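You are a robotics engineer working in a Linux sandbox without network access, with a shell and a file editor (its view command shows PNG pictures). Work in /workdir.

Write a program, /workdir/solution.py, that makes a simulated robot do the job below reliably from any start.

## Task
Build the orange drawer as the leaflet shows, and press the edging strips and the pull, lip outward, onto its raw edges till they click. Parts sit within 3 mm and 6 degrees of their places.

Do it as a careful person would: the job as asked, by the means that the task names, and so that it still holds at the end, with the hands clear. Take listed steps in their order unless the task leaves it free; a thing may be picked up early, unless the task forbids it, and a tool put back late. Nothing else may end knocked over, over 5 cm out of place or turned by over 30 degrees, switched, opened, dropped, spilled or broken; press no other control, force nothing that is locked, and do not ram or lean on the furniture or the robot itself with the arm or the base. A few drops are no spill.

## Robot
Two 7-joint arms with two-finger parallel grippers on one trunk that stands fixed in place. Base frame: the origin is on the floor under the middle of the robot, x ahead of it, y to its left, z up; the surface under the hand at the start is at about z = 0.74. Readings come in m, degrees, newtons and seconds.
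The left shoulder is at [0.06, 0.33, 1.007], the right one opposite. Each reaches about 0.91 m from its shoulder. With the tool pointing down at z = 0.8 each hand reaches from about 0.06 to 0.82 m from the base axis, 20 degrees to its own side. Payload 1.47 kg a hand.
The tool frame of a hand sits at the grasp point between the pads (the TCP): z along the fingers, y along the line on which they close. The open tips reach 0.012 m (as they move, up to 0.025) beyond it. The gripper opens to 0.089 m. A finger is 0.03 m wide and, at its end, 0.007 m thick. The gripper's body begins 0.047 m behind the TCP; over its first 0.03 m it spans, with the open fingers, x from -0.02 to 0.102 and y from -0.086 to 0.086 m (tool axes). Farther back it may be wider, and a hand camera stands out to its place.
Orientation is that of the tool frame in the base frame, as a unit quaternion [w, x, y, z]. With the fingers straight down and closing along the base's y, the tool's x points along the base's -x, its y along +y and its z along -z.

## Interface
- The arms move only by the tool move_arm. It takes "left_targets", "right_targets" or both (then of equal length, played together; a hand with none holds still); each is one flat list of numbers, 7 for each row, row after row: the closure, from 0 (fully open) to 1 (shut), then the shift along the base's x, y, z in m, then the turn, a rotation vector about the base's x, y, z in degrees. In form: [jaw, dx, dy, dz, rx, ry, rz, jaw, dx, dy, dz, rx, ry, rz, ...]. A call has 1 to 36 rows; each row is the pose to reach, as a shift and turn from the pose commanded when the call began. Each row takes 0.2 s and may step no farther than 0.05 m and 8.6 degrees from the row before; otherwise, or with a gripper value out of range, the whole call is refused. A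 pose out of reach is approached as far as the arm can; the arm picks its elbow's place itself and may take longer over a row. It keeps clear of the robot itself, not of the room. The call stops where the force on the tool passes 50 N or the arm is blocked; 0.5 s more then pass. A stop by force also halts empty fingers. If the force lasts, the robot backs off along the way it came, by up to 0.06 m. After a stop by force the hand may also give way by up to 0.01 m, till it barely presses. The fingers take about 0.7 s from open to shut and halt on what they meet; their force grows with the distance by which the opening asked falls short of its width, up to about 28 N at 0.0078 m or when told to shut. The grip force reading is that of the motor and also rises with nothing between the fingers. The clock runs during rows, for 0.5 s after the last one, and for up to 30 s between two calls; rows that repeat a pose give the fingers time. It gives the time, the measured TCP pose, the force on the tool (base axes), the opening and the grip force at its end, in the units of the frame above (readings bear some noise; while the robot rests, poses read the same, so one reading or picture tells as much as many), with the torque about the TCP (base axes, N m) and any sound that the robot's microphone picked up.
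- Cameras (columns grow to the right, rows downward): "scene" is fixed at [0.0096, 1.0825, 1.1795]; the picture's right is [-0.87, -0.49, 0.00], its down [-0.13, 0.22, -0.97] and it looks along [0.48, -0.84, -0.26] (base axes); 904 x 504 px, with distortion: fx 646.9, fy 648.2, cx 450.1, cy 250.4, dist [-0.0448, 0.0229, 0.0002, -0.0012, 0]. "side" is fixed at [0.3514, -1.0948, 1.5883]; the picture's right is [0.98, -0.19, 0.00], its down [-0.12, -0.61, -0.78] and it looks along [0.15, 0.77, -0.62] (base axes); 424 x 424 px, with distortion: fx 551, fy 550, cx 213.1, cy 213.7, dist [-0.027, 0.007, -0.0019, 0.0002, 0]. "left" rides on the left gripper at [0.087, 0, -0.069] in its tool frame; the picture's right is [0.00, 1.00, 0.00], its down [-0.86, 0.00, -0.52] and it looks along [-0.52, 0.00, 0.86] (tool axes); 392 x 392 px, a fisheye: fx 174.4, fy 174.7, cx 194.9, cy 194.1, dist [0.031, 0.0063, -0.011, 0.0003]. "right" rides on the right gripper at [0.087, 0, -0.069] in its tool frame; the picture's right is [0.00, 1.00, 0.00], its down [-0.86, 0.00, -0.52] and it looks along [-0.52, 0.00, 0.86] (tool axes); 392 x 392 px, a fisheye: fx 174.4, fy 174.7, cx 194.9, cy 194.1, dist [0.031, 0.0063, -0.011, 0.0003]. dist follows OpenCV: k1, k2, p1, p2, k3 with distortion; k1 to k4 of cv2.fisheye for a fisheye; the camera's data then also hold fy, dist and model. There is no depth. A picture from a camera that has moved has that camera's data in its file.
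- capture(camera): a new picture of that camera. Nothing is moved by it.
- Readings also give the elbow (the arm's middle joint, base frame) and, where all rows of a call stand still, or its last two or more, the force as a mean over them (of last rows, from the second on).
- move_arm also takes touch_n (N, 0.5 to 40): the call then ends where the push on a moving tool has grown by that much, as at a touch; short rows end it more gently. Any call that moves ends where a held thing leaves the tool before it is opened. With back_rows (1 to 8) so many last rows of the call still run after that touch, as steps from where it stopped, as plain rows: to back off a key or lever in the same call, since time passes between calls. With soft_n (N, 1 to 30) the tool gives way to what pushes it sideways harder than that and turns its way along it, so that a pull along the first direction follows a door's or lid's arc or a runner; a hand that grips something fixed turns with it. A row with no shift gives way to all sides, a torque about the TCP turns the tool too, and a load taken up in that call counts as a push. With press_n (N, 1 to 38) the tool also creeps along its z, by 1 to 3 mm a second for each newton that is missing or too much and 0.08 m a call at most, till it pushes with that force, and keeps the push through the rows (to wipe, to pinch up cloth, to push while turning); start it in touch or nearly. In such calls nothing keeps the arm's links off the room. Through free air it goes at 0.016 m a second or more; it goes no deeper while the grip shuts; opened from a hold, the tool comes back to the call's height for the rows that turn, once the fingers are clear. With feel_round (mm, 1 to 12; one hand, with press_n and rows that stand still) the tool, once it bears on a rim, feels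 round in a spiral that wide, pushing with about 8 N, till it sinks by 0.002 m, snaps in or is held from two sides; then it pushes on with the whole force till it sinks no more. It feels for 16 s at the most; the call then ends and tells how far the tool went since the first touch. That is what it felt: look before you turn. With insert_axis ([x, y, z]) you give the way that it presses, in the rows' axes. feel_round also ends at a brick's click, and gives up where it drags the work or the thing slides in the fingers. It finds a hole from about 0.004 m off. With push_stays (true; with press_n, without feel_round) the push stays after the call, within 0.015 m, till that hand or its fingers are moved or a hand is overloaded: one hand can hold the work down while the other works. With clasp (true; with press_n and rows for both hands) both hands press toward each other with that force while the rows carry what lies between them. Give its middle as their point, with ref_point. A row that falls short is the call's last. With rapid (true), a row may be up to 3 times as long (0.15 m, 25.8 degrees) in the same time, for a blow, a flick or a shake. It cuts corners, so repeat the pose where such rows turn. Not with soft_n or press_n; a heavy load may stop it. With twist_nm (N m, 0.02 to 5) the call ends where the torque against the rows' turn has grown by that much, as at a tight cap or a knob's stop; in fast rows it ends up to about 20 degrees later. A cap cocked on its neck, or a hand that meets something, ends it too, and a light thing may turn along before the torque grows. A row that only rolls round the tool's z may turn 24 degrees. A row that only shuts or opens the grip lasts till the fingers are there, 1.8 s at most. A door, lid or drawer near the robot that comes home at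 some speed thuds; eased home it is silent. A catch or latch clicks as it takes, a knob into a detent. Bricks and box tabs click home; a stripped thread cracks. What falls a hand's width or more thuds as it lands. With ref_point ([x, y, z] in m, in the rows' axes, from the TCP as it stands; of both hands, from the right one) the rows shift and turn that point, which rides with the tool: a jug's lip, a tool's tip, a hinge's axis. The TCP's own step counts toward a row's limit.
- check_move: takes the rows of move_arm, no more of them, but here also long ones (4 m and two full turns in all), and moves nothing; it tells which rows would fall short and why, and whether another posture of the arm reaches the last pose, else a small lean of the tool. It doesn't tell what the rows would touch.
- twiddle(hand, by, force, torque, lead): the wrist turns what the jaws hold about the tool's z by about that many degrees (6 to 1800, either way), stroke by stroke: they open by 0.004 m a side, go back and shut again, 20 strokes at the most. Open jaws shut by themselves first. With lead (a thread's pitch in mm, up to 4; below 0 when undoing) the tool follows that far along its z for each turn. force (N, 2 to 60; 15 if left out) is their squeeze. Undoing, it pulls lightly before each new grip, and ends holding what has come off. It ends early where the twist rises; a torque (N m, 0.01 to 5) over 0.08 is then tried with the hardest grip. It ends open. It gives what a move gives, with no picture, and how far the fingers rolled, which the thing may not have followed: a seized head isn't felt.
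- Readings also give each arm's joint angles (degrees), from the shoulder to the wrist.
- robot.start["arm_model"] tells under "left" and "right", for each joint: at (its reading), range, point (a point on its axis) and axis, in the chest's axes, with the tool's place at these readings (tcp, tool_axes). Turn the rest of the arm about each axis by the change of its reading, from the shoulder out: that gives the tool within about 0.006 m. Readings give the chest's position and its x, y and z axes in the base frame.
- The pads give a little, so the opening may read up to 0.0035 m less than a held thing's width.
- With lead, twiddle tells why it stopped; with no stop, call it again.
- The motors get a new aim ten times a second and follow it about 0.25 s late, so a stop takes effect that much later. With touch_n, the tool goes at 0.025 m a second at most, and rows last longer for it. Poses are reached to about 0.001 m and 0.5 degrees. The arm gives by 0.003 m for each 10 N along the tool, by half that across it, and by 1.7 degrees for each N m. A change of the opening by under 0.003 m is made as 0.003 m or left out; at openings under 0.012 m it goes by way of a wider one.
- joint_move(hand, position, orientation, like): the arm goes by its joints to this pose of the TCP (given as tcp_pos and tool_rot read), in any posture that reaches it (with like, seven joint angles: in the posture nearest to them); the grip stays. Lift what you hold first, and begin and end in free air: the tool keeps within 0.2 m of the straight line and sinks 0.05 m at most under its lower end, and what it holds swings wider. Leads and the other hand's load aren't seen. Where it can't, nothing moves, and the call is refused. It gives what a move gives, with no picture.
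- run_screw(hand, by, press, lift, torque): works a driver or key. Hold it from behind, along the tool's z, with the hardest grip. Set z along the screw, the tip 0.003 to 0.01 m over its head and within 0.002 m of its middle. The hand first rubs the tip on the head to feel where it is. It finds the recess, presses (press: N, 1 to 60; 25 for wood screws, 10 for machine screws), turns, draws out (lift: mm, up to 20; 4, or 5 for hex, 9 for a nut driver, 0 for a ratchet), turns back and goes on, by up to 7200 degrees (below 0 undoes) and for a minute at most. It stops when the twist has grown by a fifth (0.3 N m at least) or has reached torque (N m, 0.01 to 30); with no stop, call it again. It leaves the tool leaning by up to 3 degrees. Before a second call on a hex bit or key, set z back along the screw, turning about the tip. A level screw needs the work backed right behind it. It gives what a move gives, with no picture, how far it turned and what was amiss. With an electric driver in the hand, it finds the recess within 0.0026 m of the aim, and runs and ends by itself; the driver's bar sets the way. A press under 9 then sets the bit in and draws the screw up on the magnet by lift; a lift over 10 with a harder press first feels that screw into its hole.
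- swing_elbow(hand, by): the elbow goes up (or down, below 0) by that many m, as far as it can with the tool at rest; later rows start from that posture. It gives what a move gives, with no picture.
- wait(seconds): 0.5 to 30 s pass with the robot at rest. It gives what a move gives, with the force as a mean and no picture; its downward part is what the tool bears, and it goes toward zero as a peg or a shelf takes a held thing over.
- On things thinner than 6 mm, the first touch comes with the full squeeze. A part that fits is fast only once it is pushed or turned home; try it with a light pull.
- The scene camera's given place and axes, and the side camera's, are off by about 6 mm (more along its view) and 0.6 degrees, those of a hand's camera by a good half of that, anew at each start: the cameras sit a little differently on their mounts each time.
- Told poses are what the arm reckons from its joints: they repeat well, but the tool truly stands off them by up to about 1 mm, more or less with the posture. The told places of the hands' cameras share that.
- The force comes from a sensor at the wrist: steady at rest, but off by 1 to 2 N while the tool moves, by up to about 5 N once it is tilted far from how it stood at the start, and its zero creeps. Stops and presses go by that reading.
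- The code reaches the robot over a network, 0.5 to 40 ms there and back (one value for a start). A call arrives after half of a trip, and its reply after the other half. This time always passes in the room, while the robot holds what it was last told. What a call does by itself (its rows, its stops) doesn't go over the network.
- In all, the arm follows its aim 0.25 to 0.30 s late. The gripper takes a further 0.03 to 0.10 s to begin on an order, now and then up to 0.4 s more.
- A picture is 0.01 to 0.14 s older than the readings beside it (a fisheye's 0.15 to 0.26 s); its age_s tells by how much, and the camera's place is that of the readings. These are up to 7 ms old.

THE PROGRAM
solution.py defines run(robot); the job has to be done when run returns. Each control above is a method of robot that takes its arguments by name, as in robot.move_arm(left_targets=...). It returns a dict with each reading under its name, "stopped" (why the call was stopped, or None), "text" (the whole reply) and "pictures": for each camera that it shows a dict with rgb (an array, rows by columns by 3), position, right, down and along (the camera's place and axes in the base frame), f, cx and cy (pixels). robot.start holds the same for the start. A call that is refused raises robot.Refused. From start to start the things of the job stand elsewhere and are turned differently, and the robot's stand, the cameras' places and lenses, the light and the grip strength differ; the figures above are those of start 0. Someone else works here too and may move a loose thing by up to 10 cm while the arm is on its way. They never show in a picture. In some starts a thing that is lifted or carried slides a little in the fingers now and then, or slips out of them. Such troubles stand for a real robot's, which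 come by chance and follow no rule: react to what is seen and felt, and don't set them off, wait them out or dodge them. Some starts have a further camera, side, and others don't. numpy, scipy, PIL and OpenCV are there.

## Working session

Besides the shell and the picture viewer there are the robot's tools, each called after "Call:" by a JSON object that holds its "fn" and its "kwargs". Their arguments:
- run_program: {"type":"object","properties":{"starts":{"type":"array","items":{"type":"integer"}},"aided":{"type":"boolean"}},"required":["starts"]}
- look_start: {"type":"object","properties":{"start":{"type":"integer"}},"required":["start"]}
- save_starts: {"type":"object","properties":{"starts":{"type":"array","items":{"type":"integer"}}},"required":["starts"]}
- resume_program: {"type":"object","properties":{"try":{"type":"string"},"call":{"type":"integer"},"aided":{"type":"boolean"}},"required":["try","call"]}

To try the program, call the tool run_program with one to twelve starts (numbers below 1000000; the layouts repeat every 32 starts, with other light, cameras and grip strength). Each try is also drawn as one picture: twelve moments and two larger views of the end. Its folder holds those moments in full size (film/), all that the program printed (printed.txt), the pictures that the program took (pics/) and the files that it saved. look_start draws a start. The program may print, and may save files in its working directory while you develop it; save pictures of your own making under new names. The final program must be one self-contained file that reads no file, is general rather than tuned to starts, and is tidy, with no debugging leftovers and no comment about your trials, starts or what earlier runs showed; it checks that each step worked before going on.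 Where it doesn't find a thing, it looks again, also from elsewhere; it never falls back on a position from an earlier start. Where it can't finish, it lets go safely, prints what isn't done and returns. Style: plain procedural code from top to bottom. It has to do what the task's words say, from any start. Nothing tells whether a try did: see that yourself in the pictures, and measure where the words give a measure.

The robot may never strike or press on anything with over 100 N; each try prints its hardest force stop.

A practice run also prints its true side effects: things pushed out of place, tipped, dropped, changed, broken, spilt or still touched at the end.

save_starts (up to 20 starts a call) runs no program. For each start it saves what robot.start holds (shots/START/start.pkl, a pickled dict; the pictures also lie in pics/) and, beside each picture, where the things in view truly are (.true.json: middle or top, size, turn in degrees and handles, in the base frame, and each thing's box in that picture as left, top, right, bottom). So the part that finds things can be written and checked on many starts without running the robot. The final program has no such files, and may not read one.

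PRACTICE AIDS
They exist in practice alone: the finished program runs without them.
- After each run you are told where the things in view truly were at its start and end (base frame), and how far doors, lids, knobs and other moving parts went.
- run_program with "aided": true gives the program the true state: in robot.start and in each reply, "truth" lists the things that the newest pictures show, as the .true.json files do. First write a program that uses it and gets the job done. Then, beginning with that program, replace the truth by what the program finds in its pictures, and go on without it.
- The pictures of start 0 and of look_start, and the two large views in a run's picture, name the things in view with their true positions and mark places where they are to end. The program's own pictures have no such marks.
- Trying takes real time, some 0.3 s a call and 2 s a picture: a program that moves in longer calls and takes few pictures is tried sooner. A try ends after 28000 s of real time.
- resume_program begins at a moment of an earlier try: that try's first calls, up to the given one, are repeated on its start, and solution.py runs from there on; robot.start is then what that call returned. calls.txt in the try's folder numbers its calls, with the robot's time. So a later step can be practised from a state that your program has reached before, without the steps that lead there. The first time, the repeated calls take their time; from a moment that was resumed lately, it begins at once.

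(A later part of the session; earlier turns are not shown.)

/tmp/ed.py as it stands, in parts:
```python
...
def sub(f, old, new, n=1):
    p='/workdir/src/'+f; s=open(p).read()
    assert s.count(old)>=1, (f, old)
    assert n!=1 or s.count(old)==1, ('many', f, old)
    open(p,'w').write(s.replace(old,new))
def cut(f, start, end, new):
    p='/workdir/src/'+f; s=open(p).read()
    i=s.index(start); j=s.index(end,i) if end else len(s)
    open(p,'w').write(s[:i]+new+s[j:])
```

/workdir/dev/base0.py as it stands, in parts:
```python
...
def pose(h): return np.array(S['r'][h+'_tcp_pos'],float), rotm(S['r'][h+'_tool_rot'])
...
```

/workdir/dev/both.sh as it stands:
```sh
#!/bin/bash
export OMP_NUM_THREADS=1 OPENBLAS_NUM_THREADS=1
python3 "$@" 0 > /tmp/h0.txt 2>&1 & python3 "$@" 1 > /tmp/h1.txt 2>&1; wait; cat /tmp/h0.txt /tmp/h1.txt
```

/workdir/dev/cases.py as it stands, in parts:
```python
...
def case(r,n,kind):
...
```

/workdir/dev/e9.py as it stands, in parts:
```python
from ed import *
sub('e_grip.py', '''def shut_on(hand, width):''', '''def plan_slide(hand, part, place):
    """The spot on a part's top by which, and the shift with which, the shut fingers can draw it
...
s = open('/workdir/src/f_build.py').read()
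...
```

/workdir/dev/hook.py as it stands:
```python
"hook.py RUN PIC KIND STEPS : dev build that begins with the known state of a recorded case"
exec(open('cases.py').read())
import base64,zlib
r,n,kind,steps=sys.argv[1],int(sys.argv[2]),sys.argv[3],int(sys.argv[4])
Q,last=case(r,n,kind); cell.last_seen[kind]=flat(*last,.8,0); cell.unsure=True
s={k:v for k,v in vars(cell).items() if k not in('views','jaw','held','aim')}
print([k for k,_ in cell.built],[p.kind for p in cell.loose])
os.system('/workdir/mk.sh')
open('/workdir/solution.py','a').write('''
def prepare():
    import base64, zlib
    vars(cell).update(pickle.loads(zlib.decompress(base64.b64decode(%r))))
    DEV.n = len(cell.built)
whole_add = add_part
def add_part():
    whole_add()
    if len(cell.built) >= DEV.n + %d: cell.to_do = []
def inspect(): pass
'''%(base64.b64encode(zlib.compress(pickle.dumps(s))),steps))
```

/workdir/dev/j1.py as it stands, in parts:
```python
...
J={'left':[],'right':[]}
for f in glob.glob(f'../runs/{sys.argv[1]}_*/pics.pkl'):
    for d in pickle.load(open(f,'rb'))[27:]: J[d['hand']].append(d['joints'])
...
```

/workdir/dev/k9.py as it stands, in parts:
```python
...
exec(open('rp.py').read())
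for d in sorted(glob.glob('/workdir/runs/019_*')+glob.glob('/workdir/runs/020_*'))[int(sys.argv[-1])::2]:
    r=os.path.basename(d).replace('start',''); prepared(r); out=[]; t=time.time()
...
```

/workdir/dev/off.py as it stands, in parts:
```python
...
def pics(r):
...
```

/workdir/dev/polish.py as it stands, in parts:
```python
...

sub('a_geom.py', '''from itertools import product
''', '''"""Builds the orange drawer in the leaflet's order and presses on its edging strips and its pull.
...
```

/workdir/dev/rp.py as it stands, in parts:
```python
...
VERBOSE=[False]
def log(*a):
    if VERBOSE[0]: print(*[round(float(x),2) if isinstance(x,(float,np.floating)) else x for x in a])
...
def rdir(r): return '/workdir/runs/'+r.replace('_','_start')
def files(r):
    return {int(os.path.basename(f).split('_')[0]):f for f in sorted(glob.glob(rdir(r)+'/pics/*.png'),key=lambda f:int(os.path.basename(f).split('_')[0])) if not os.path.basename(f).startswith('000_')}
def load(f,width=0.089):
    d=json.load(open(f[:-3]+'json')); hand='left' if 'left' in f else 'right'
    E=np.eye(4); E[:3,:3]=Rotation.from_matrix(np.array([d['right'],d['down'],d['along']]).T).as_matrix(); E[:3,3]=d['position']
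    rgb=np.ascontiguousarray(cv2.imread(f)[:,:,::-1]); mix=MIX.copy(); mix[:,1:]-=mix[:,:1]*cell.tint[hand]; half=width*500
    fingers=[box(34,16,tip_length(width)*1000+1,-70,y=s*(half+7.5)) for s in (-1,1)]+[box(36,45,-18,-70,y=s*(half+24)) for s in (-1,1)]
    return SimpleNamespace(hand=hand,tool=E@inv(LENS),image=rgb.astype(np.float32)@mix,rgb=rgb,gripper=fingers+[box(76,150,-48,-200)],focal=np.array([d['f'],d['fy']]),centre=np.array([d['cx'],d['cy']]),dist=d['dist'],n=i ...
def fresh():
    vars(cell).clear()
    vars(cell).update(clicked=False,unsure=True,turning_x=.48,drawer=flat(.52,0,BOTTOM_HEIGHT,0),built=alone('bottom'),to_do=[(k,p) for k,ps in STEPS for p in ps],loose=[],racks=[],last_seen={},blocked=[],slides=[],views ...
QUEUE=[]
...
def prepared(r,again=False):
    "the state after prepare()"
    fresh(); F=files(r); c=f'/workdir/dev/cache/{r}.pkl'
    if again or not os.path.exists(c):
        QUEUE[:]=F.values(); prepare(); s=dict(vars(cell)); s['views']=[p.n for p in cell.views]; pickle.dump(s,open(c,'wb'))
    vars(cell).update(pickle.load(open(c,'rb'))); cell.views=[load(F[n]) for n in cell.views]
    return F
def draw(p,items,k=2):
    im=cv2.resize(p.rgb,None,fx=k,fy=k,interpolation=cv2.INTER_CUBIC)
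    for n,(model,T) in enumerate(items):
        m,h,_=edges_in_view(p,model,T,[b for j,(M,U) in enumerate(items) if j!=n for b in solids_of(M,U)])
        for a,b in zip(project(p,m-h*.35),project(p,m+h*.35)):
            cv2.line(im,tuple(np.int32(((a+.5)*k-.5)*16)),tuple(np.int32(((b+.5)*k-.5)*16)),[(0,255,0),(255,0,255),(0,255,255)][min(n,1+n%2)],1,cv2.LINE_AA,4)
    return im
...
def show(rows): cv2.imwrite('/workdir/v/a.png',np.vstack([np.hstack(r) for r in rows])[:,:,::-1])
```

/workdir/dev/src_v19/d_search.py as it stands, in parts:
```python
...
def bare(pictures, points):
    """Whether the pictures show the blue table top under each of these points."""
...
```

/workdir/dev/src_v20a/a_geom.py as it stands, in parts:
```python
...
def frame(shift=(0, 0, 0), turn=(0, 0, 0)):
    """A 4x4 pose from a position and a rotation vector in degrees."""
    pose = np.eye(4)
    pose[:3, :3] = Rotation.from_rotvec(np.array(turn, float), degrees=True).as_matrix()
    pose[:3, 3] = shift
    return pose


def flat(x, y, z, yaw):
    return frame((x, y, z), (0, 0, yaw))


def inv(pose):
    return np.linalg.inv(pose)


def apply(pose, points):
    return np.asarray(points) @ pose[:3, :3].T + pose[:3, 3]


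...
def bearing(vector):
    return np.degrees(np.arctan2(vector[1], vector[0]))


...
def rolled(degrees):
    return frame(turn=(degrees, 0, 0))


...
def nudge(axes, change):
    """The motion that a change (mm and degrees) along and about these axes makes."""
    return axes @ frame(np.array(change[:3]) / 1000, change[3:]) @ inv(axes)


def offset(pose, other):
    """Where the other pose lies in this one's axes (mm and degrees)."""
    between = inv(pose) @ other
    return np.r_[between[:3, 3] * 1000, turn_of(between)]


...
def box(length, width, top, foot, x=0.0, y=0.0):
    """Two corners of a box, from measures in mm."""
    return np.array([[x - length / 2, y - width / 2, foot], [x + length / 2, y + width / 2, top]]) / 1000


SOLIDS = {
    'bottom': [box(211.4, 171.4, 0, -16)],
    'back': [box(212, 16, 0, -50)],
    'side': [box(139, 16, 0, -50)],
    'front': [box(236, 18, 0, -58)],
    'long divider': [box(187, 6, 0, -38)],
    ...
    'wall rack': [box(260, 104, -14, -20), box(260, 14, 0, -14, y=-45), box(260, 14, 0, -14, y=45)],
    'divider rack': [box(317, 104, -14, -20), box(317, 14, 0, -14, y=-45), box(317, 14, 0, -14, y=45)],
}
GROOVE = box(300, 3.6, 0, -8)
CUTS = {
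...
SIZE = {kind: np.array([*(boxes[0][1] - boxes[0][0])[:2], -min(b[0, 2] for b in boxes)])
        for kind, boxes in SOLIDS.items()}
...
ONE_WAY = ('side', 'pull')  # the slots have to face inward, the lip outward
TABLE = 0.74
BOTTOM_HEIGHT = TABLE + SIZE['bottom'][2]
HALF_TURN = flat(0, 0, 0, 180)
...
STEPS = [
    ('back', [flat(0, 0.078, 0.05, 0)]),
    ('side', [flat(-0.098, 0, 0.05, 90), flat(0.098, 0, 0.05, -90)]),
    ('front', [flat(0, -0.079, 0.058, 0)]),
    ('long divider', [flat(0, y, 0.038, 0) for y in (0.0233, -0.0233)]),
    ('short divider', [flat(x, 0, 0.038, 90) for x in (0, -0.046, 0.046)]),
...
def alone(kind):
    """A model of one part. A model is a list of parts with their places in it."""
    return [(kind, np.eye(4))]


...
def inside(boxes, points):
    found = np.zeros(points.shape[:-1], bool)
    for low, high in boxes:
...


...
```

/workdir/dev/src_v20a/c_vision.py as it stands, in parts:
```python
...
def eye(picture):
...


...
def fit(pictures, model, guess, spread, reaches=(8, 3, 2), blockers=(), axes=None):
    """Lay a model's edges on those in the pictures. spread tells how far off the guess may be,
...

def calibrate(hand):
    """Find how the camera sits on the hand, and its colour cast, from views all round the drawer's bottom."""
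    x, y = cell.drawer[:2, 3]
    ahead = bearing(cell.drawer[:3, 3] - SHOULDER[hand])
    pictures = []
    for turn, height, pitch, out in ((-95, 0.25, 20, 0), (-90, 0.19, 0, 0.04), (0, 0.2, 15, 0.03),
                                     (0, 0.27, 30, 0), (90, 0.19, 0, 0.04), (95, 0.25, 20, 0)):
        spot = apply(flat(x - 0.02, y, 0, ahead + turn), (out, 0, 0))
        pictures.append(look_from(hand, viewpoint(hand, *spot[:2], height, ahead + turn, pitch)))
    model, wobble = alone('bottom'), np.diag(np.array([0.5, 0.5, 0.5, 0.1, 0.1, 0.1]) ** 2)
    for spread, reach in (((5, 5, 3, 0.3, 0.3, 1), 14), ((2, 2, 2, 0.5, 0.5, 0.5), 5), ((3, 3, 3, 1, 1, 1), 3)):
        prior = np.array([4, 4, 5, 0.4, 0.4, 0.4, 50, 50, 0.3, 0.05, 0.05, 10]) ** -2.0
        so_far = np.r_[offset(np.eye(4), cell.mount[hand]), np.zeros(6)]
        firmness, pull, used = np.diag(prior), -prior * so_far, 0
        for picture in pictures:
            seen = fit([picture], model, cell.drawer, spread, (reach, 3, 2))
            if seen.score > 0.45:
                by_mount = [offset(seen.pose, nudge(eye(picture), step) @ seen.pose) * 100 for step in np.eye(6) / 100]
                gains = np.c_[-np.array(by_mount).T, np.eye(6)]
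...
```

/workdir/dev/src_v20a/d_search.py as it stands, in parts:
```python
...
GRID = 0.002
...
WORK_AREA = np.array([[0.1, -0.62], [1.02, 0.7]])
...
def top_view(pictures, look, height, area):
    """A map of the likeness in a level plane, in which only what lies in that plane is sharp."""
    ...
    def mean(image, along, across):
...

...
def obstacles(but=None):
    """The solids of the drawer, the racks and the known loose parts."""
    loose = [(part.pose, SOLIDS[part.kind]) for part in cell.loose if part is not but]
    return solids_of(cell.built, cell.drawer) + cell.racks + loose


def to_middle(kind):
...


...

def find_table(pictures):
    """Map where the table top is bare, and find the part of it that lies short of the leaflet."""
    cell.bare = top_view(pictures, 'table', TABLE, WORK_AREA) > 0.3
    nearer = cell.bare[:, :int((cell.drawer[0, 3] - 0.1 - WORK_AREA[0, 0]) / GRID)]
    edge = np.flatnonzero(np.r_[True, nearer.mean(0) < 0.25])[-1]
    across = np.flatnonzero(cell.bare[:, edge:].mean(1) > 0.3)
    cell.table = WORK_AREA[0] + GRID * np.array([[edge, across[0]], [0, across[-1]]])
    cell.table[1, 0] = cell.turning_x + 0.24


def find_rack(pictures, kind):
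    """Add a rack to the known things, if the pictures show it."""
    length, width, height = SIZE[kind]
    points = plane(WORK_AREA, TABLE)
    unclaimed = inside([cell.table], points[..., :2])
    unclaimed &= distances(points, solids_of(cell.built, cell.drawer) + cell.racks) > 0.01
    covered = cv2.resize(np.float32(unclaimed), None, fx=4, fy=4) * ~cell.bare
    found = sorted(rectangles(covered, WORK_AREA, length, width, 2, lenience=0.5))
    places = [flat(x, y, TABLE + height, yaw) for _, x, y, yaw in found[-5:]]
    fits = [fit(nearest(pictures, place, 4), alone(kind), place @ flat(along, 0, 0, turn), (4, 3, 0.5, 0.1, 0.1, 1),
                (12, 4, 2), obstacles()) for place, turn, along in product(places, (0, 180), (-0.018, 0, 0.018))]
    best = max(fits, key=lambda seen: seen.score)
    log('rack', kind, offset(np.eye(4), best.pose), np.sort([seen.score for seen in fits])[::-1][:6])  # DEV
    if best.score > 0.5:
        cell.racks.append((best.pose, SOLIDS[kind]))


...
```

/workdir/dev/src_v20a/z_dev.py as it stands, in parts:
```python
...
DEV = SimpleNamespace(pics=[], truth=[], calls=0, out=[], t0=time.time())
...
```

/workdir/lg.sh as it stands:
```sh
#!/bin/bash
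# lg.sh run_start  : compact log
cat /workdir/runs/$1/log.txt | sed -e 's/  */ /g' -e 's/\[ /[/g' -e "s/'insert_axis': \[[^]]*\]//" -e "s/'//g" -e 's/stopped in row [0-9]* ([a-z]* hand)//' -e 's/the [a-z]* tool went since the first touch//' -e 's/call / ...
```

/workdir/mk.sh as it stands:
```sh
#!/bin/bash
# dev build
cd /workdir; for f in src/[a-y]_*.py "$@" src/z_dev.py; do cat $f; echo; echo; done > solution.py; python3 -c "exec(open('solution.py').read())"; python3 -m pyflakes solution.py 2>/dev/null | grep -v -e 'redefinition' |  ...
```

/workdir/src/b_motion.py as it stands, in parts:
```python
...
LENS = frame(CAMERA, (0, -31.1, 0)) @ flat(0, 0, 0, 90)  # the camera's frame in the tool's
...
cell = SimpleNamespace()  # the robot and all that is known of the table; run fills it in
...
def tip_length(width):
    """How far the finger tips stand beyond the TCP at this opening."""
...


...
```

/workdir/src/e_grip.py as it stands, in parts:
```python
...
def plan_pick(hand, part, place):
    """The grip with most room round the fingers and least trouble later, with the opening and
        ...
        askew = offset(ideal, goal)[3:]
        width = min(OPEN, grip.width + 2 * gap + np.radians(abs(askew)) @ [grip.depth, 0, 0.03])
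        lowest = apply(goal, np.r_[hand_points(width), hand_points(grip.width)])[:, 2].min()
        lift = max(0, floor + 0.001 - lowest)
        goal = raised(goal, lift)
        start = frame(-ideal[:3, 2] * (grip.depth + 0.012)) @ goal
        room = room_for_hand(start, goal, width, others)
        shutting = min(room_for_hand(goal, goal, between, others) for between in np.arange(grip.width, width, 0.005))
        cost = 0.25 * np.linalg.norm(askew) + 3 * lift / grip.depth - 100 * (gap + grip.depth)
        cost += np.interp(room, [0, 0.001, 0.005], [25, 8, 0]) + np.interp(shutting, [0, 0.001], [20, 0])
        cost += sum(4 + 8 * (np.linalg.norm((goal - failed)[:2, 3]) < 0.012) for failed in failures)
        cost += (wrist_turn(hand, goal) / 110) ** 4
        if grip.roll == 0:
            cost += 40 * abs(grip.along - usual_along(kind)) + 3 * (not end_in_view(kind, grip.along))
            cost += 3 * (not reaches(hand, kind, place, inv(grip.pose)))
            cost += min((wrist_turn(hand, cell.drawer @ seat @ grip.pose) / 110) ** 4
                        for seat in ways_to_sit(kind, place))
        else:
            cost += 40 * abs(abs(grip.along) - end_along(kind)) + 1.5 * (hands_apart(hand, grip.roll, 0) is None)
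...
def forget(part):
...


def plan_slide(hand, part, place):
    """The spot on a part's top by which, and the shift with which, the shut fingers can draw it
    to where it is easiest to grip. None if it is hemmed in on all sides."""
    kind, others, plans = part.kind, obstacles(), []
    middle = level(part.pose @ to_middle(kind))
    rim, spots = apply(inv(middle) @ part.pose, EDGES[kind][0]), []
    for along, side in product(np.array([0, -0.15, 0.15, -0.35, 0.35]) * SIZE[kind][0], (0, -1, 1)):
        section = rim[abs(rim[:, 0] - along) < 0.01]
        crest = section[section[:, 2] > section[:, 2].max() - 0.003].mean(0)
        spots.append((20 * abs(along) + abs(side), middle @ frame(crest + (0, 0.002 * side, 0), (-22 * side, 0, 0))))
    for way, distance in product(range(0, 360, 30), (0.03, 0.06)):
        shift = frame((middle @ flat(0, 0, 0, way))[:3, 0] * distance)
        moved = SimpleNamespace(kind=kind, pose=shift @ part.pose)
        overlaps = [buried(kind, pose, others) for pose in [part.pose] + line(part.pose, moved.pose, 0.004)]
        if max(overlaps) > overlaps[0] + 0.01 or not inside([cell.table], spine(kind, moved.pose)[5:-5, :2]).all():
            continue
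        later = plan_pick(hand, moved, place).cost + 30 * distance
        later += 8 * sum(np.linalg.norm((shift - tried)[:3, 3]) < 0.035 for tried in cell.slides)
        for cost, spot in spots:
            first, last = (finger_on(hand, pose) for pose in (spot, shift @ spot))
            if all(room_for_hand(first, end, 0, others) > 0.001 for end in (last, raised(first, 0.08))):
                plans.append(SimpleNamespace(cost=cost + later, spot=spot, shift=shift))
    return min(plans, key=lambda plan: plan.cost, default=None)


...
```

View /workdir/v/a.png

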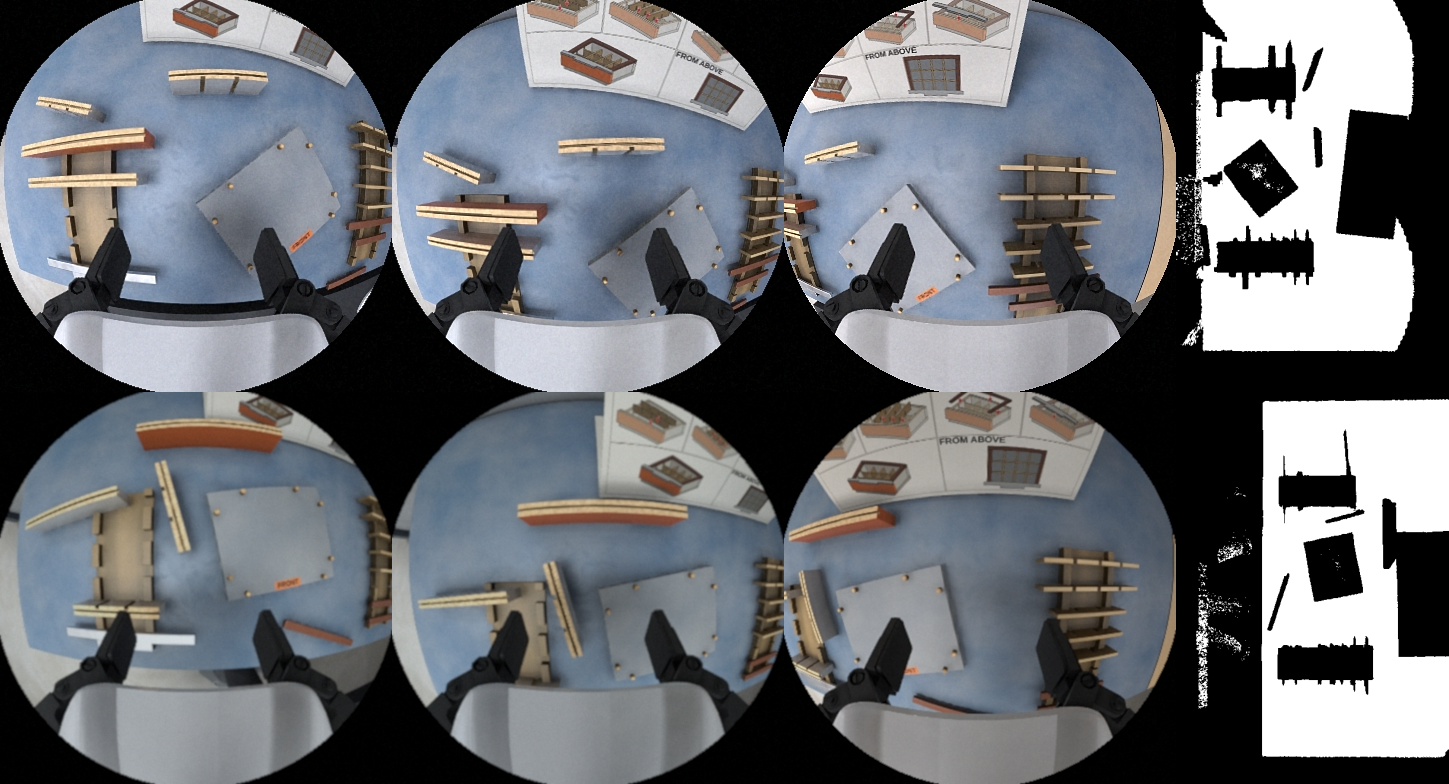

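```bash
cd /workdir/dev && sed -i 's/cell\.racks/cell.fixtures/g' ../src/*.py && sed -i 's/racks=\[\]/fixtures=[]/' rp.py && python3 - <<'EOF'
from ed import *
cut('d_search.py', 'def find_table(pictures):', 'def find_rack', '''def leaflet_foot():
    """The middle of the leaflet's foot: of the border, as wide as it, that has most bare table before and beside it."""
    cells = np.dstack([*np.mgrid[-130:131, -130:131][::-1] * GRID, np.zeros((261, 261))])
    width, found = SIZE['leaflet'][0] * 1000, []
    for yaw in range(65, 116):
        points = apply(flat(0, 0, 0, -yaw), cells)
        under, about = (inside([box(width + 2 * rim, 80 + rim, 1, -1, y=rim / 2 - 40)], points) for rim in (0, 16))
        _, best, _, place = cv2.minMaxLoc(cv2.filter2D(np.float32(cell.bare), -1, about - 2.0 * under))
        found.append((best, *(WORK_AREA[0] + np.array(place) * GRID), TABLE, yaw))
    return flat(*max(found)[1:])


def find_table(pictures):
    """Map where the table top is bare, and find the leaflet and the part of the table that lies short of it."""
    cell.bare = top_view(pictures, 'table', TABLE, WORK_AREA) > 0.3
    nearer = cell.bare[:, :int((cell.drawer[0, 3] - 0.1 - WORK_AREA[0, 0]) / GRID)]
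    edge = np.flatnonzero(np.r_[True, nearer.mean(0) < 0.25])[-1]
    across = np.flatnonzero(cell.bare[:, edge:].mean(1) > 0.3)
    cell.table = WORK_AREA[0] + GRID * np.array([[edge, across[0]], [0, across[-1]]])
    foot = leaflet_foot()
    cell.table[1, 0] = foot[0, 3]
    cell.fixtures = [(foot @ rolled(LEAFLET_LEAN) @ frame((0, -0.003, SIZE['leaflet'][2])), SOLIDS['leaflet'])]
    log('leaflet', offset(np.eye(4), foot))  # DEV


''')
sub('a_geom.py', '''box(317, 14, 0, -14, y=45)],
''', '''box(317, 14, 0, -14, y=45)],
    'leaflet': [box(420, 10, 0, -310)],
''')
sub('a_geom.py', '''TABLE = 0.74
''', '''LEAFLET_LEAN = 30
TABLE = 0.74
''')
sub('d_search.py', 'The solids of the drawer, the racks and the known', 'The solids of the drawer, the racks, the leaflet and the known')
sub('e_grip.py', '''        cost = 0.25 * np.linalg.norm(askew) + 3''', '''        tips = [(0, side * grip.width / 2, tip_length(grip.width)) for side in (-1, 1)]
        bite = apply(inv(ideal) @ goal, tips)[:, 2].min() - tip_length(grip.width) + grip.depth
        cost = 0.25 * np.linalg.norm(askew) + 3''')
sub('e_grip.py', '''        cost += sum(4 + 8 *''', '''        cost += np.interp(bite, [0.0015, 0.004], [25, 0])
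        cost += sum(4 + 8 *''')
sub('e_grip.py', "(0.03, 0.06)):", "(0.03, 0.07, 0.12)):")
EOF
rm cache/???_???.pkl; cat > k12.py <<'EOF'
exec(open('rp.py').read())
for d in sorted(glob.glob('/workdir/runs/019_*')+glob.glob('/workdir/runs/020_*')+glob.glob('/workdir/runs/024_*'))[int(sys.argv[-1])::2]:
    r=os.path.basename(d).replace('start',''); prepared(r); t=time.time(); f=leaflet_foot()
    print(r[4:],'%.0f %.0f %.0f'%(*apply(f,(0,-.0965,0))[:2]*1000,bearing(f[:3,0])-180),len(cell.fixtures),len(cell.loose),end=' | ',flush=True)
EOF
time ./both.sh k12.py
```

```text
Still running in the background as job /tmp/bash_jobs.1000/cc3509841cde (pid 9449).
```

```bash
cd /workdir && ./lg.sh 024_start133 | grep -B16 -A14 TROUBLE | grep -v -e ' drawer ' -e conviction | sed 's/np.float64//; s/array//g' | cut -c1-170; for s in 124 127 130 132; do ./lg.sh 024_start$s | grep -B3 'TROUBLE.*slipped' | cut -c1-120; done
```

```text
[477 p103] right {touch_n: 4} [472.2 170.1 839.1] [0.6, -0.1, 0.7] [-0.01, 0.08, 0.02] 0.0 : TOUCH
[478 p103] right {press_n: 28, } [471.8 170. 839.1] [1.3, -0.8, 28.6] [-0.34, 0.31, 0.07] 0.0 
[479 p103] PRESSED short strip [-1.61 -1.97 -1.63] True
[489 p108] examined short strip 0.69 0.53 roll -96.8 margin -1
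[489 p108] pick right short strip roll 90 along -53.6 cost -1.81 room 6.06
[491 p109] checked 0.65 0.7 [-2.13 -0.51 -0.06 0.01 0.02 0.22]
[492 p109] right {touch_n: 8} [416.8 -216.1 791.6] [0.7, 0.2, 0.2] [-0.03, 0.07, 0.0] 31.0 
[493 p110] checked 0.63 0.68 [0.25 1.67 0.51 -0.01 0.08 0.25]
[494 p110] right {touch_n: 6} [418. -218.9 768.8] [0.8, 0.1, 0.1] [-0.02, 0.09, 0.01] 31.0 
[495 p110] gripped 16.9 of 15.0 [0.7 0.1 0.2] [0.0, 0.08, 0.01]
[496 p110] hand over right short strip [90. -0. -53.6 7.5] to 0 0.0
[500 p112] held 0.53 0.58 [-0.27 0.37 -0.54 0.01 0.86 -0.63]
[501 p112] left {touch_n: 4} [569.9 30.1 980.9] [-1.2, -0.3, 0.3] [0.01, -0.11, 0.11] 38.9 
[503 p114] held 0.52 0.48 [1.66 -0.01 -1.16 -0.01 -0.8 0.02]
[504 p114] left {touch_n: 4} [571.3 16.6 968.6] [-1.3, -0.5, 0.0] [0.02, -0.12, 0.12] 38.9 
[505 p114] gripped 9.4 of 15.4 [-1.9 -2.2 1.6] [-0.05, -0.1, 0.14]
[507 p114] TROUBLE the second hand did not get hold of the short strip
[507 p114] put down short strip [480. -332. 740. 0. 0. 0.]
[510 p114] right {touch_n: 4} [424.7 -331.5 776.1] [0.6, 0.1, -0.1] [-0.02, 0.08, 0.01] 16.6 
[511 p114] right {touch_n: 2.5} [425. -331.6 765.2] [0.8, 0.1, 0.3] [-0.02, 0.07, 0.01] 16.6 : TOUCH
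[530 p122] examined short strip 0.69 0.58 roll 177.29 margin 23
[530 p122] pick right short strip roll -180 along 53.6 cost -2.04 room 33.88
[532 p123] checked 0.64 0.86 [0.58 -1.02 -0.1 -0. -0.03 0.06]
[533 p123] right {touch_n: 8} [534.1 -329.2 796.1] [0.5, 0.1, -0.1] [-0.02, 0.04, 0.01] 31.7 
[534 p124] checked 0.73 0.82 [0.26 -1.27 0.05 0.01 0.03 0.05]
[535 p124] right {touch_n: 6} [533.8 -331.1 767.2] [0.6, 0.0, 0.1] [-0.01, 0.05, 0.02] 31.7 
[536 p124] gripped 15.8 of 15.4 [0.5 0. 0.3] [-0.03, 0.03, 0.02]
[537 p124] hand over right short strip [180. 0. 53.6 0.55] to 0 -18.0
[541 p126] held 0.71 0.86 [-1.72 0.2 1.68 0.05 0.18 -0.19]
[542 p126] left {touch_n: 4} [550.2 44.7 949.9] [-0.7, 0.7, 0.1] [-0.04, 0.03, 0.07] 39.2 
[499 p112] left {touch_n: 6} [507.8 427.4 782. ] [0.1, -0.3, 0.1] [0.05, 0.02, -0.01] 45.7 
[500 p112] gripped 31.3 of 30.3 [0.4 -0.7 0.4] [0.2, 0.0, -0.04]
[501 p112] left {} [508.3 428.3 808.2] [0.5, -0.9, -0.7] [0.13, 0.07, -0.02] 0.0 : the held thing left the tool; the com
[501 p112] TROUBLE the pull slipped out of the fingers
[198 p55] left {touch_n: 6} [837. 206.4 795.7] [0.3, -0.7, 0.5] [0.07, 0.08, 0.02] 43.2 
[199 p55] gripped 18.0 of 18.0 [0. 0. 2.6] [0.06, -0.09, 0.0]
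[201 p55] left {} [760.4 207.5 894.5] [0.5, 0.1, -0.1] [-0.01, 0.1, 0.0] 0.0 : the held thing left the tool; the command
[201 p55] TROUBLE the front slipped out of the fingers
[386 p86] right {touch_n: 6} [498.8 -298.4 774.2] [-0.5, 0.6, -0.3] [-0.1, -0.06, 0.0] 31.4 
[387 p86] gripped 15.9 of 15.4 [-0.4 0.4 -0.1] [-0.08, -0.04, 0.0]
[389 p86] right {} [470. -197.9 873.9] [-0.3, 0.5, -0.2] [-0.08, -0.04, -0.01] 0.0 : the held thing left the tool; the c
[389 p86] TROUBLE the long strip slipped out of the fingers
[103 p33] left {touch_n: 6} [680.3 -25.1 788.8] [0.0, 0.1, 0.7] [-0.02, 0.0, 0.0] 31.9 
[104 p33] gripped 15.9 of 16.0 [0.3 0.5 0.3] [-0.06, 0.04, 0.0]
[106 p33] left {} [613.3 -24.5 887.1] [0.1, 0.1, -0.1] [0.0, 0.02, -0.01] 0.0 : the held thing left the tool; the comman
[106 p33] TROUBLE the side slipped out of the fingers
```

```bash
cat /tmp/bash_jobs.1000/cc3509841cde/stdout; cd /workdir/dev; python3 - <<'EOF'
exec(open('rp.py').read())
ims=[]
for r,ns in (('024_127',(73,75)),('024_132',(51,))):
    F=prepared(r); N=list(F)
    for n in ns: ims.append(draw(load(F[N[n]]),[(alone('leaflet'),cell.fixtures[0][0])],k=1.3))
show([ims])
EOF
```

```text
100 834 36 -95 3 12 | 102 876 -27 -98 3 13 | 104 925 3 -100 3 13 | 106 990 7 -87 3 13 | 108 893 179 -99 3 13 | 110 825 -48 -79 3 13 | 112 786 166 -95 3 13 | 114 758 112 -96 3 13 | 116 910 142 -90 3 13 | 118 942 18 -89 3 13 | 120 972 -52 -97 3 13 | 122 938 153 -82 3 12 | 124 968 109 -92 3 13 | 126 938 39 -93 3 13 | 128 948 34 -83 3 13 | 130 902 99 -86 3 13 | 132 834 34 -96 3 13 | 134 876 -27 -98 3 13 | 101 938 41 -88 3 13 | 103 820 -120 -85 3 13 | 105 880 134 -89 3 13 | 107 977 128 -101 3 12 | 109 862 70 -90 3 13 | 111 856 32 -89 3 13 | 113 910 42 -85 3 13 | 115 958 -34 -96 3 13 | 117 848 32 -91 3 13 | 119 885 113 -81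 3 13 | 121 884 162 -96 3 13 | 123 848 117 -87 3 13 | Traceback (most recent call last):
  File "/workdir/dev/k12.py", line 3, in <module>
    r=os.path.basename(d).replace('start',''); prepared(r); t=time.time(); f=leaflet_foot()
                                               ~~~~~~~~^^^
  File "<string>", line 29, in prepared
  File "/workdir/src/f_build.py", line 200, in prepare
    calibrate('left')
    ~~~~~~~~~^^^^^^^^
  File "/workdir/src/c_vision.py", line 204, in calibrate
    raise RuntimeError('the bottom is not where it was seen')
RuntimeError: the bottom is not where it was seen
```

View /workdir/v/a.png

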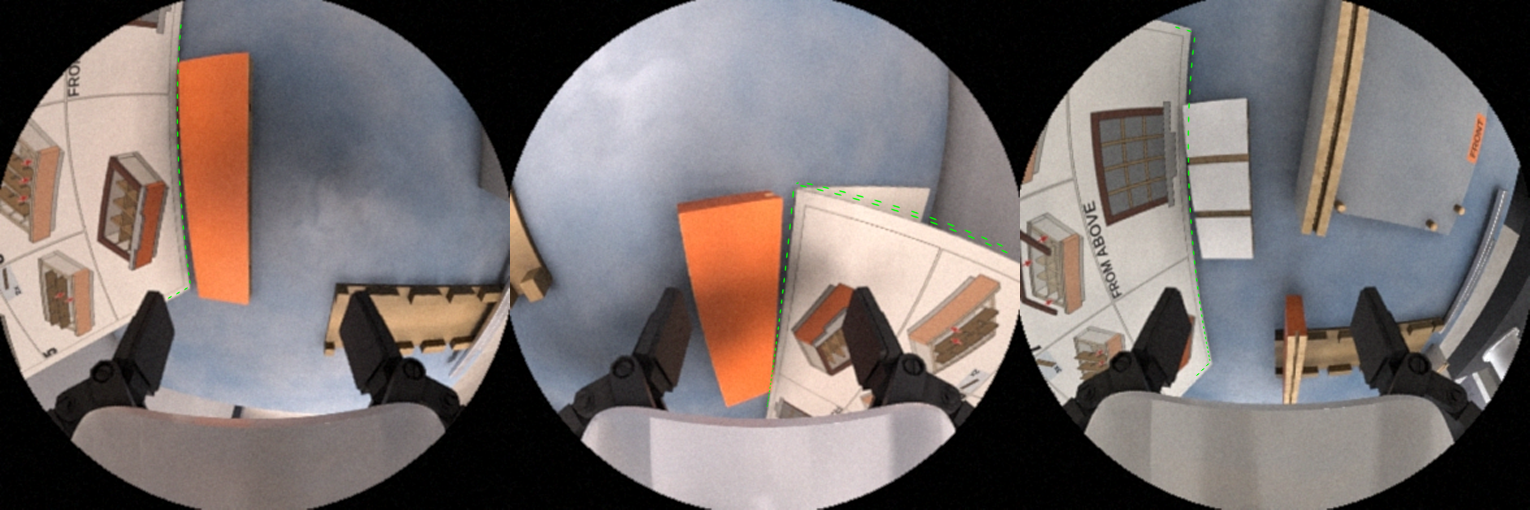

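```bash
cd /workdir; grep -h mount runs/024_*/log.txt | sed 's/  */ /g' | awk '{printf "%s ", $NF}'; echo; ./lg.sh 024_start125 | head -5; ls runs/024_start125/pics | grep png | head -24 | tr '\n' ' '; cd dev; python3 - <<'EOF'
exec(open('rp.py').read())
for r,ns in (('024_127',(69,70,71,72,73,75)),('024_132',(47,48,49,50,51))):
    F=prepared(r); N=list(F); P=[load(F[N[n]]) for n in ns]+cell.views; foot=leaflet_foot()
    for lean in (25,30,35,40):
        T=foot@rolled(lean)@frame((0,-.003,.31)); s=fit(P,alone('leaflet'),T,(2,2,1,2,.1,.5),(8,3,2),(),foot)
        print(r,lean,round(s.score,2),s.change)
VERBOSE[0]=True
try: prepared('024_125')
except Exception as e: print(e)
EOF
```

```text
6 6 6 6 6 6 6 6 6 6 6 6 6 6 6 6 6 6 6 6 6 6 6 6 
[8 p2] drawer [552.72 -13.39 757.31 -0.28 0.2 152. ] [0.27 0.17 0.15 0.13 0.13 0.09 0.08 0.74 0.74 0.74 0.21 0.28]
[20 p8] mount right [-1.31 1.11 0.68 0.05 -0.07 -0.06] [551.6 -12.59 756. 0. 0. 151.96] 6
[33 p14] mount left [-0.49 -0.45 -8.88 0.45 0.31 -0.66] [550.82 -12.37 756. 0. 0. 151.95] 6
[58 p26] found front +55/73/65(680,266,805 r-1 m) -13/24/6 -10/21/6
[58 p26] found side +57/70/54(805,223,791 r-0 m23) +44/65/49(571,264,797 r0 m27) -31/42/33 -22/47/30
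000_left.png 000_right.png 000_scene.png 000_side.png 006_right.png 008_right.png 010_right.png 013_right.png 015_right.png 018_right.png 020_right.png 023_right.png 025_right.png 030_left.png 032_left.png 035_left.png 037_left.png 040_left.png 042_left.png 044_left.png 047_left.png 049_left.png 051_left.png 054_left.png 024_127 25 0.73 [-1.87  1.18  5.47  1.83 -0.23  0.16]
024_127 30 0.7 [-3.05  1.    4.98  2.18  0.24 -0.21]
024_127 35 0.69 [-3.16  1.2   5.13 -1.48  0.18 -0.15]
024_127 40 0.7 [-3.05  1.42  5.61 -5.05  0.07 -0.05]
024_132 25 0.73 [-1.46  1.52  5.25  4.64  0.06  0.9 ]
024_132 30 0.73 [-1.46  1.54  5.29 -0.28  0.04  0.9 ]
024_132 35 0.73 [-1.46  1.57  5.34 -5.2   0.02  0.89]
024_132 40 0.72 [-1.41  1.38  5.62 -9.48 -0.03  0.91]
drawer [552.57 -13.98 758.27  -0.61   0.28 152.02] [0.33 0.21 0.15 0.07 0.13 0.1  0.1  0.75 0.75 0.75 0.21 0.26]
mount right [-1.14  0.44  1.48  0.08 -0.13  0.01] [551.64 -13.08 756.     0.     0.   151.82] 6
mount left [ -3.48  -1.29 -10.61   0.66   0.24  -0.14] [552.82 -13.69 756.     0.     0.   151.44] 2
the bottom is not where it was seen
```

```bash
cd /workdir/dev; grep -h mount ../runs/02[14]_*/log.txt ../runs/01[5678]_*/log.txt | sed 's/.*mount [a-z]* \[//; s/\].*//' | python3 -c "
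import sys,numpy as np
a=np.array([[float(x) for x in l.split()] for l in sys.stdin]); print(len(a),a.std(0).round(2),abs(a).max(0))"
python3 - <<'EOF'
s=open('rp.py').read()
s=s.replace("    return SimpleNamespace(hand=hand,tool=E@inv(LENS),","    T=exact(f)\n    return SimpleNamespace(hand=hand,tool=E@inv(LENS) if T is None else T,")
s=s.replace("def load(f,","""EXACT={}
def exact(f):
    d=os.path.dirname(os.path.dirname(f))
    if d not in EXACT:
        EXACT[d]={}
        if os.path.exists(d+'/pics.pkl'):
            EXACT[d]=dict(zip(files(os.path.basename(d).replace('start','')).values(),[p['tool'] for p in pickle.load(open(d+'/pics.pkl','rb'))]))
    return EXACT[d].get(f)
def load(f,""")
open('rp.py','w').write(s)
EOF
cat > k13.py <<'EOF'
exec(open('rp.py').read())
if int(sys.argv[-1]):
    src=open('/workdir/src/c_vision.py').read(); src=src[src.index('def calibrate'):]
    exec(src.replace("(((5, 5, 3, 0.3, 0.3, 1), 14), ","(((5, 5, 6, 0.3, 0.3, 1), 14), ((3, 3, 4, 0.3, 0.3, 0.7), 9), "))
rng=np.random.default_rng(1)
for s in range(124,136):
    r=f'024_{s}'; F=list(files(r).values()); st=pickle.loads(pickle.load(open(rdir(r)+'/pics.pkl','rb'))[16]['state']); out=[]
    for k in range(8):
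        fresh(); cell.drawer=st['drawer']; cell.mount['left']=st['mount']['left']@nudge(np.eye(4),rng.normal(size=6)*[2.3,2.3,4,.3,.3,.3]*1.7); QUEUE[:]=F[9:15]
        try: calibrate('left'); out.append('%.1f'%abs(offset(st['mount']['left'],cell.mount['left'])[:3]).max())
        except RuntimeError: out.append('X')
    print(s,*out,end=' | ')
print()
EOF
./both.sh k13.py
```

```text
74 [1.86 1.99 3.87 0.18 0.21 0.27] [5.96 4.66 8.88 0.45 0.55 0.69]
124 0.0 0.0 0.0 0.0 0.0 0.0 0.0 0.0 | 125 0.0 0.0 0.0 0.1 0.0 0.0 0.0 0.0 | 126 0.0 0.0 0.0 0.0 0.0 0.0 0.0 0.0 | 127 0.0 0.0 0.1 0.0 0.0 0.0 0.0 3.8 | 128 0.0 0.0 0.0 0.0 0.0 0.0 0.0 X | 129 0.0 0.0 0.0 0.1 0.0 0.0 X 0.0 | 130 0.0 0.0 0.0 0.0 0.0 0.0 0.0 0.0 | 131 0.0 0.0 0.0 0.0 0.0 0.0 0.0 0.0 | 132 0.0 0.0 0.1 7.6 10.6 0.1 0.0 0.0 | 133 0.0 0.0 0.0 0.0 0.0 0.0 0.0 0.0 | 134 0.0 0.1 0.0 0.0 0.1 0.1 0.0 0.0 | 135 0.0 0.0 0.0 0.0 0.0 0.0 0.0 0.0 | 
124 0.0 0.0 0.0 0.0 0.0 0.0 0.0 0.0 | 125 0.0 0.0 0.0 0.0 0.0 0.0 0.0 0.0 | 126 0.0 0.0 0.0 0.0 0.0 0.0 0.0 0.0 | 127 0.0 0.0 0.0 0.0 0.0 0.0 0.0 0.1 | 128 0.0 0.0 0.0 0.0 0.0 0.0 0.0 X | 129 0.1 0.0 0.0 0.0 0.0 0.0 X 0.1 | 130 0.0 0.0 0.0 0.0 0.0 0.0 0.0 0.0 | 131 0.0 0.0 0.0 0.0 0.0 0.0 0.0 0.0 | 132 0.0 0.0 0.0 10.6 X 0.0 0.0 0.0 | 133 0.0 0.0 0.0 0.0 0.0 0.0 0.0 0.0 | 134 0.1 0.0 0.1 0.0 0.1 0.0 0.0 0.0 | 135 0.0 0.0 0.0 0.0 0.0 0.0 0.0 0.0 | 
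```

```bash
cd /workdir/dev; cat >> rp.py <<'EOF'
def state(r,i):
    "the state of a dev run at its picture i"
    F=prepared(r); s=pickle.loads(pickle.load(open(rdir(r)+'/pics.pkl','rb'))[i]['state'])
    vars(cell).update({k:s[k] for k in ('drawer','built','to_do','loose','last_seen','mount','tint')})
    return list(F.values())
EOF
cat > hook2.py <<'EOF'
"hook2.py RUN PIC STEPS : dev build that begins with the state of a dev run at that picture"
s=open('hook.py').read()
s=s.replace("r,n,kind,steps=sys.argv[1],int(sys.argv[2]),sys.argv[3],int(sys.argv[4])","r,n,steps=sys.argv[1],int(sys.argv[2]),int(sys.argv[3])").replace("Q,last=case(r,n,kind); cell.last_seen[kind]=flat(*last,.8,0);","state(r,n);")
exec(s)
EOF
cat > k14.py <<'EOF'
exec(open('rp.py').read())
for r,i,kind in [('024_127',74,'front'),('024_132',52,'side'),('024_127',133,'front'),('024_132',110,'side')][int(sys.argv[-1])::2]:
    state(r,i); p=[p for p in cell.loose if p.kind==kind and p.fallen][-1]; hand='left'; place=cell.to_do[0][1]; t=time.time()
    pl=plan_pick(hand,p,place); forget(p); sl=plan_slide(hand,p,place)
    print(r,i,kind,(p.pose@to_middle(kind))[:3,3]*1000,'| room %.1f cost %.1f'%(pl.room*1000,pl.cost),'|',sl and ('%.1f'%sl.cost,sl.spot[:3,3]*1000,sl.shift[:2,3]*1000),'%.0fs'%(time.time()-t),flush=True)
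EOF
./both.sh k14.py; python3 hook2.py 024_127 56 1
```

```text
024_127 74 front [865.71 217.03 749.59] | room 19.3 cost 30.8 | ('1.8', array([865.56, 217.04, 758.59]), array([-107.65,  -53.03])) 49s
024_127 133 front [912.36 207.87 747.33] | room 5.3 cost 54.3 | None 2s
024_132 52 side [695.1  -27.63 749.33] | room 7.9 cost 21.8 | ('-0.1', array([695.17, -27.56, 757.33]), array([-25.88,  15.17])) 31s
024_132 110 side [707.22  -6.43 748.34] | room 0.0 cost 44.0 | ('-0.0', array([706.99,  -6.4 , 756.34]), array([-29.9 ,   2.49])) 30s
['bottom', 'back', 'side', 'side'] ['long divider', 'long divider', 'short divider', 'short divider', 'short divider', 'long strip', 'short strip', 'pull', 'short strip']
```

Call:
{"fn": "resume_program", "kwargs": {"try": "024_start127", "call": 201}}

```text
start 127: the program ran to its end; ended at 805 s after 172 calls; force stops 0; side effects: none; picture: runs/025_start127/film.png
truly, at the start (base frame, m): drawer bottom middle [0.672, 0.086, 0.753], turned -86.0 degrees; orange drawer front middle [0.839, 0.219, 0.769], turned 95.0 degrees; long drawer back middle [0.675, 0.365, 0.771], turned -90.0 degrees; slotted drawer side middle [0.62, 0.365, 0.771], turned -90.0 degrees; slotted drawer side middle [0.875, 0.422, 0.765], turned 90.0 degrees; long divider middle [0.749, -0.215, 0.765], turned -90.0 degrees; long divider middle [0.788, -0.215, 0.765], turned -90.0 degrees; short divider middle [0.632, -0.215, 0.765], turned -90.0 degrees; short divider middle [0.671, -0.215, 0.765], turned -90.0 degrees; short divider middle [0.71, -0.215, 0.765], turned -90.0 degrees; short edging strip middle [0.515, -0.215, 0.761], turned -90.0 degrees; short edging strip middle [0.51, -0.067, 0.747], turned -56.0 degrees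; long edging strip middle [0.593, -0.215, 0.761], turned -90.0 degrees; edge pull strip middle [0.509, 0.365, 0.761], turned -90.0 degrees
truly, at the end (base frame, m): drawer bottom middle [0.534, 0.084, 0.753], turned -85.0 degrees; orange drawer front middle [0.455, 0.077, 0.785], turned 95.0 degrees; long drawer back middle [0.612, 0.091, 0.781], turned 95.0 degrees; slotted drawer side middle [0.526, 0.181, 0.781], turned -175.0 degrees; slotted drawer side middle [0.543, -0.014, 0.781], turned 5.0 degrees; long divider middle [0.749, -0.215, 0.765], turned -90.0 degrees; long divider middle [0.788, -0.215, 0.765], turned -90.0 degrees; short divider middle [0.632, -0.215, 0.765], turned -90.0 degrees; short divider middle [0.671, -0.215, 0.765], turned -90.0 degrees; short divider middle [0.71, -0.215, 0.765], turned -90.0 degrees; short edging strip middle [0.515, -0.215, 0.761], turned -90.0 degrees; short edging strip middle [0.501, -0.392, 0.747], turned -90.0 degrees; long edging strip middle [0.593, -0.215, 0.761], turned -90.0 degrees; edge pull strip middle [0.509, 0.365, 0.761], turned -90.0 degrees
Trouble: the front had to be drawn out of a tight place
Trouble: the front slipped out of the fingers
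The drawer is built.
```

```bash
cd /workdir; ./lg.sh 025_start127 | grep -v -e ' drawer ' -e conviction -e examined -e stage -e 'touch_n: [82]'| sed 's/np.float64//; s/array//g' | cut -c1-140 | head -40
```

```text
[18 p7] stray front 1 108/71/73(868,218,748 r89 m30)
[38 p17] pick left front roll -90 along 75.0 cost 30.87 room 19.27
[38 p17] slide ((1.8437783374944416), ([865.62, 217.63, 758.27]), ([-107.64, -53.05, 0. ]))
[41 p17] left {touch_n: 6} [857.2 219.3 809.1] [-0.1, -0.1, 0.1] [0.02, -0.03, -0.01] 0.0 
[42 p17] left {touch_n: 4} [856.8 219.5 783.3] [-0.1, 0.2, 1.0] [0.03, 0.02, 0.01] 0.0 : TOUCH
[43 p17] left {press_n: 6, } [749.2 166.2 783.2] [1.5, 0.1, 3.2] [0.04, -0.04, -0.01] 0.0 
[44 p17] TROUBLE the front had to be drawn out of a tight place
[62 p25] stray front 2 122/83/77(760,165,750 r89 m2)
[82 p35] pick left front roll -90 along 75.0 cost -1.93 room 53.81
[85 p36] checked 0.88 0.85 [-0.12 -1.23 0.43 0.01 -0.13 0.26]
[87 p37] checked 0.87 0.79 [-0.47 -1.5 0.69 0.02 -0.02 0.27]
[88 p37] left {touch_n: 6} [766.5 240.6 763.5] [-0.1, -0.1, -0.3] [0.01, -0.02, 0.01] 73.9 
[89 p37] gripped 58.0 of 58.0 [0.6 0. 0.4] [-0.01, 0.04, -0.01]
[90 p37] left {} [766.4 240.1 788.1] [-0.4, 0.0, 0.0] [-0.02, -0.06, 0.0] 0.0 : the held thing left the tool; the commanded pose is now the 
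[90 p37] TROUBLE the front slipped out of the fingers
[108 p45] stray front 2 123/84/80(759,164,750 r90 m9)
[128 p55] pick left front roll -90 along 75.0 cost -1.87 room 53.21
[131 p56] checked 0.9 0.88 [-1.09 -1.39 0.08 0.01 -0.18 0.07]
[133 p57] checked 0.88 0.83 [-1.25 -1.07 -0.37 -0. -0.07 0.04]
[134 p57] left {touch_n: 6} [766.9 240.6 764. ] [0.1, -0.6, 0.3] [0.1, 0.01, 0.01] 73.9 
[135 p57] gripped 58.0 of 58.0 [0.1 -0.3 0.2] [0.06, 0.0, 0.02]
[136 p57] hand over left front [-90. 0. 75. 29.] to 0 12.0
[140 p59] held 0.75 0.65 [-3.04 -0.09 2.28 0.12 0.08 -0.11]
[141 p59] right {touch_n: 4} [601.9 -47.6 995.2] [-0.2, 0.3, 0.1] [-0.06, -0.06, -0.03] 42.3 
[143 p61] held 0.78 0.69 [0.33 0.14 -0.46 0.12 0.11 0.17]
[144 p61] right {touch_n: 4} [601.3 -19.3 967.7] [-0.2, 0.7, 0.2] [-0.11, -0.06, -0.03] 42.3 
[145 p61] gripped 18.0 of 18.0 [-0.1 0.9 0.6] [-0.02, -0.07, -0.01]
[150 p62] held 0.82 0.67 [-0.33 0.57 -0.46 0.01 0.8 -0.06]
[151 p62] right {touch_n: 4} [451.9 89.4 868.3] [-0.7, 0.6, -0.2] [-0.09, -0.13, 0.0] 18.0 
[152 p62] right {touch_n: 4} [451.5 89.6 829.6] [-0.3, 0.5, 0.1] [-0.08, -0.07, 0.0] 18.0 
[153 p63] held 0.83 0.67 [0.03 0.05 -0.47 -0. -0.21 -0.04]
[156 p63] right {touch_n: 6} [454.9 88.7 811.6] [-1.0, 1.4, 0.1] [-0.11, -0.1, 0.01] 18.0 : TOUCH
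[156 p63] pushed -0.09 False
[163 p64] right {touch_n: 4} [450. 146.9 838.3] [-0.3, 0.5, 1.0] [-0.09, -0.06, 0.0] 0.0 : TOUCH
[164 p64] right {press_n: 28, } [449.5 146.5 838.2] [-2.3, 0.6, 29.7] [-0.3, 0.06, -0.07] 0.0 
[167 p64] right {touch_n: 4} [463. 6.5 838.5] [-0.7, -0.2, 2.3] [-0.06, -0.09, 0.01] 0.0 : TOUCH
[168 p64] right {press_n: 28, } [463.3 6.3 838.1] [-2.2, 1.3, 30.8] [-0.24, -0.02, -0.02] 0.0 
[169 p64] PRESSED front [-0.98 -0.97] False
[172 p64] END 0
[172 p64] real time 993.82 cpu 309.87
```

```bash
cd /workdir; head -2 runs/022_start118/calls.txt; tail -1 runs/022_start118/calls.txt; sed -n 367,372p runs/022_start118/calls.txt; cd dev; python3 hook.py 020_118 273 'long divider' 1
```

```text
1 4.8 s move_arm
2 6.3 s move_arm
636 1404.1 s move_arm
367 756.5 s move_arm
368 757.6 s move_arm
369 760.1 s move_arm
370 761.7 s move_arm
371 765.4 s move_arm
372 765.4 s capture
['bottom', 'back', 'side', 'side', 'front'] ['long divider', 'short divider', 'short divider', 'short divider', 'short strip', 'short strip', 'pull']
```

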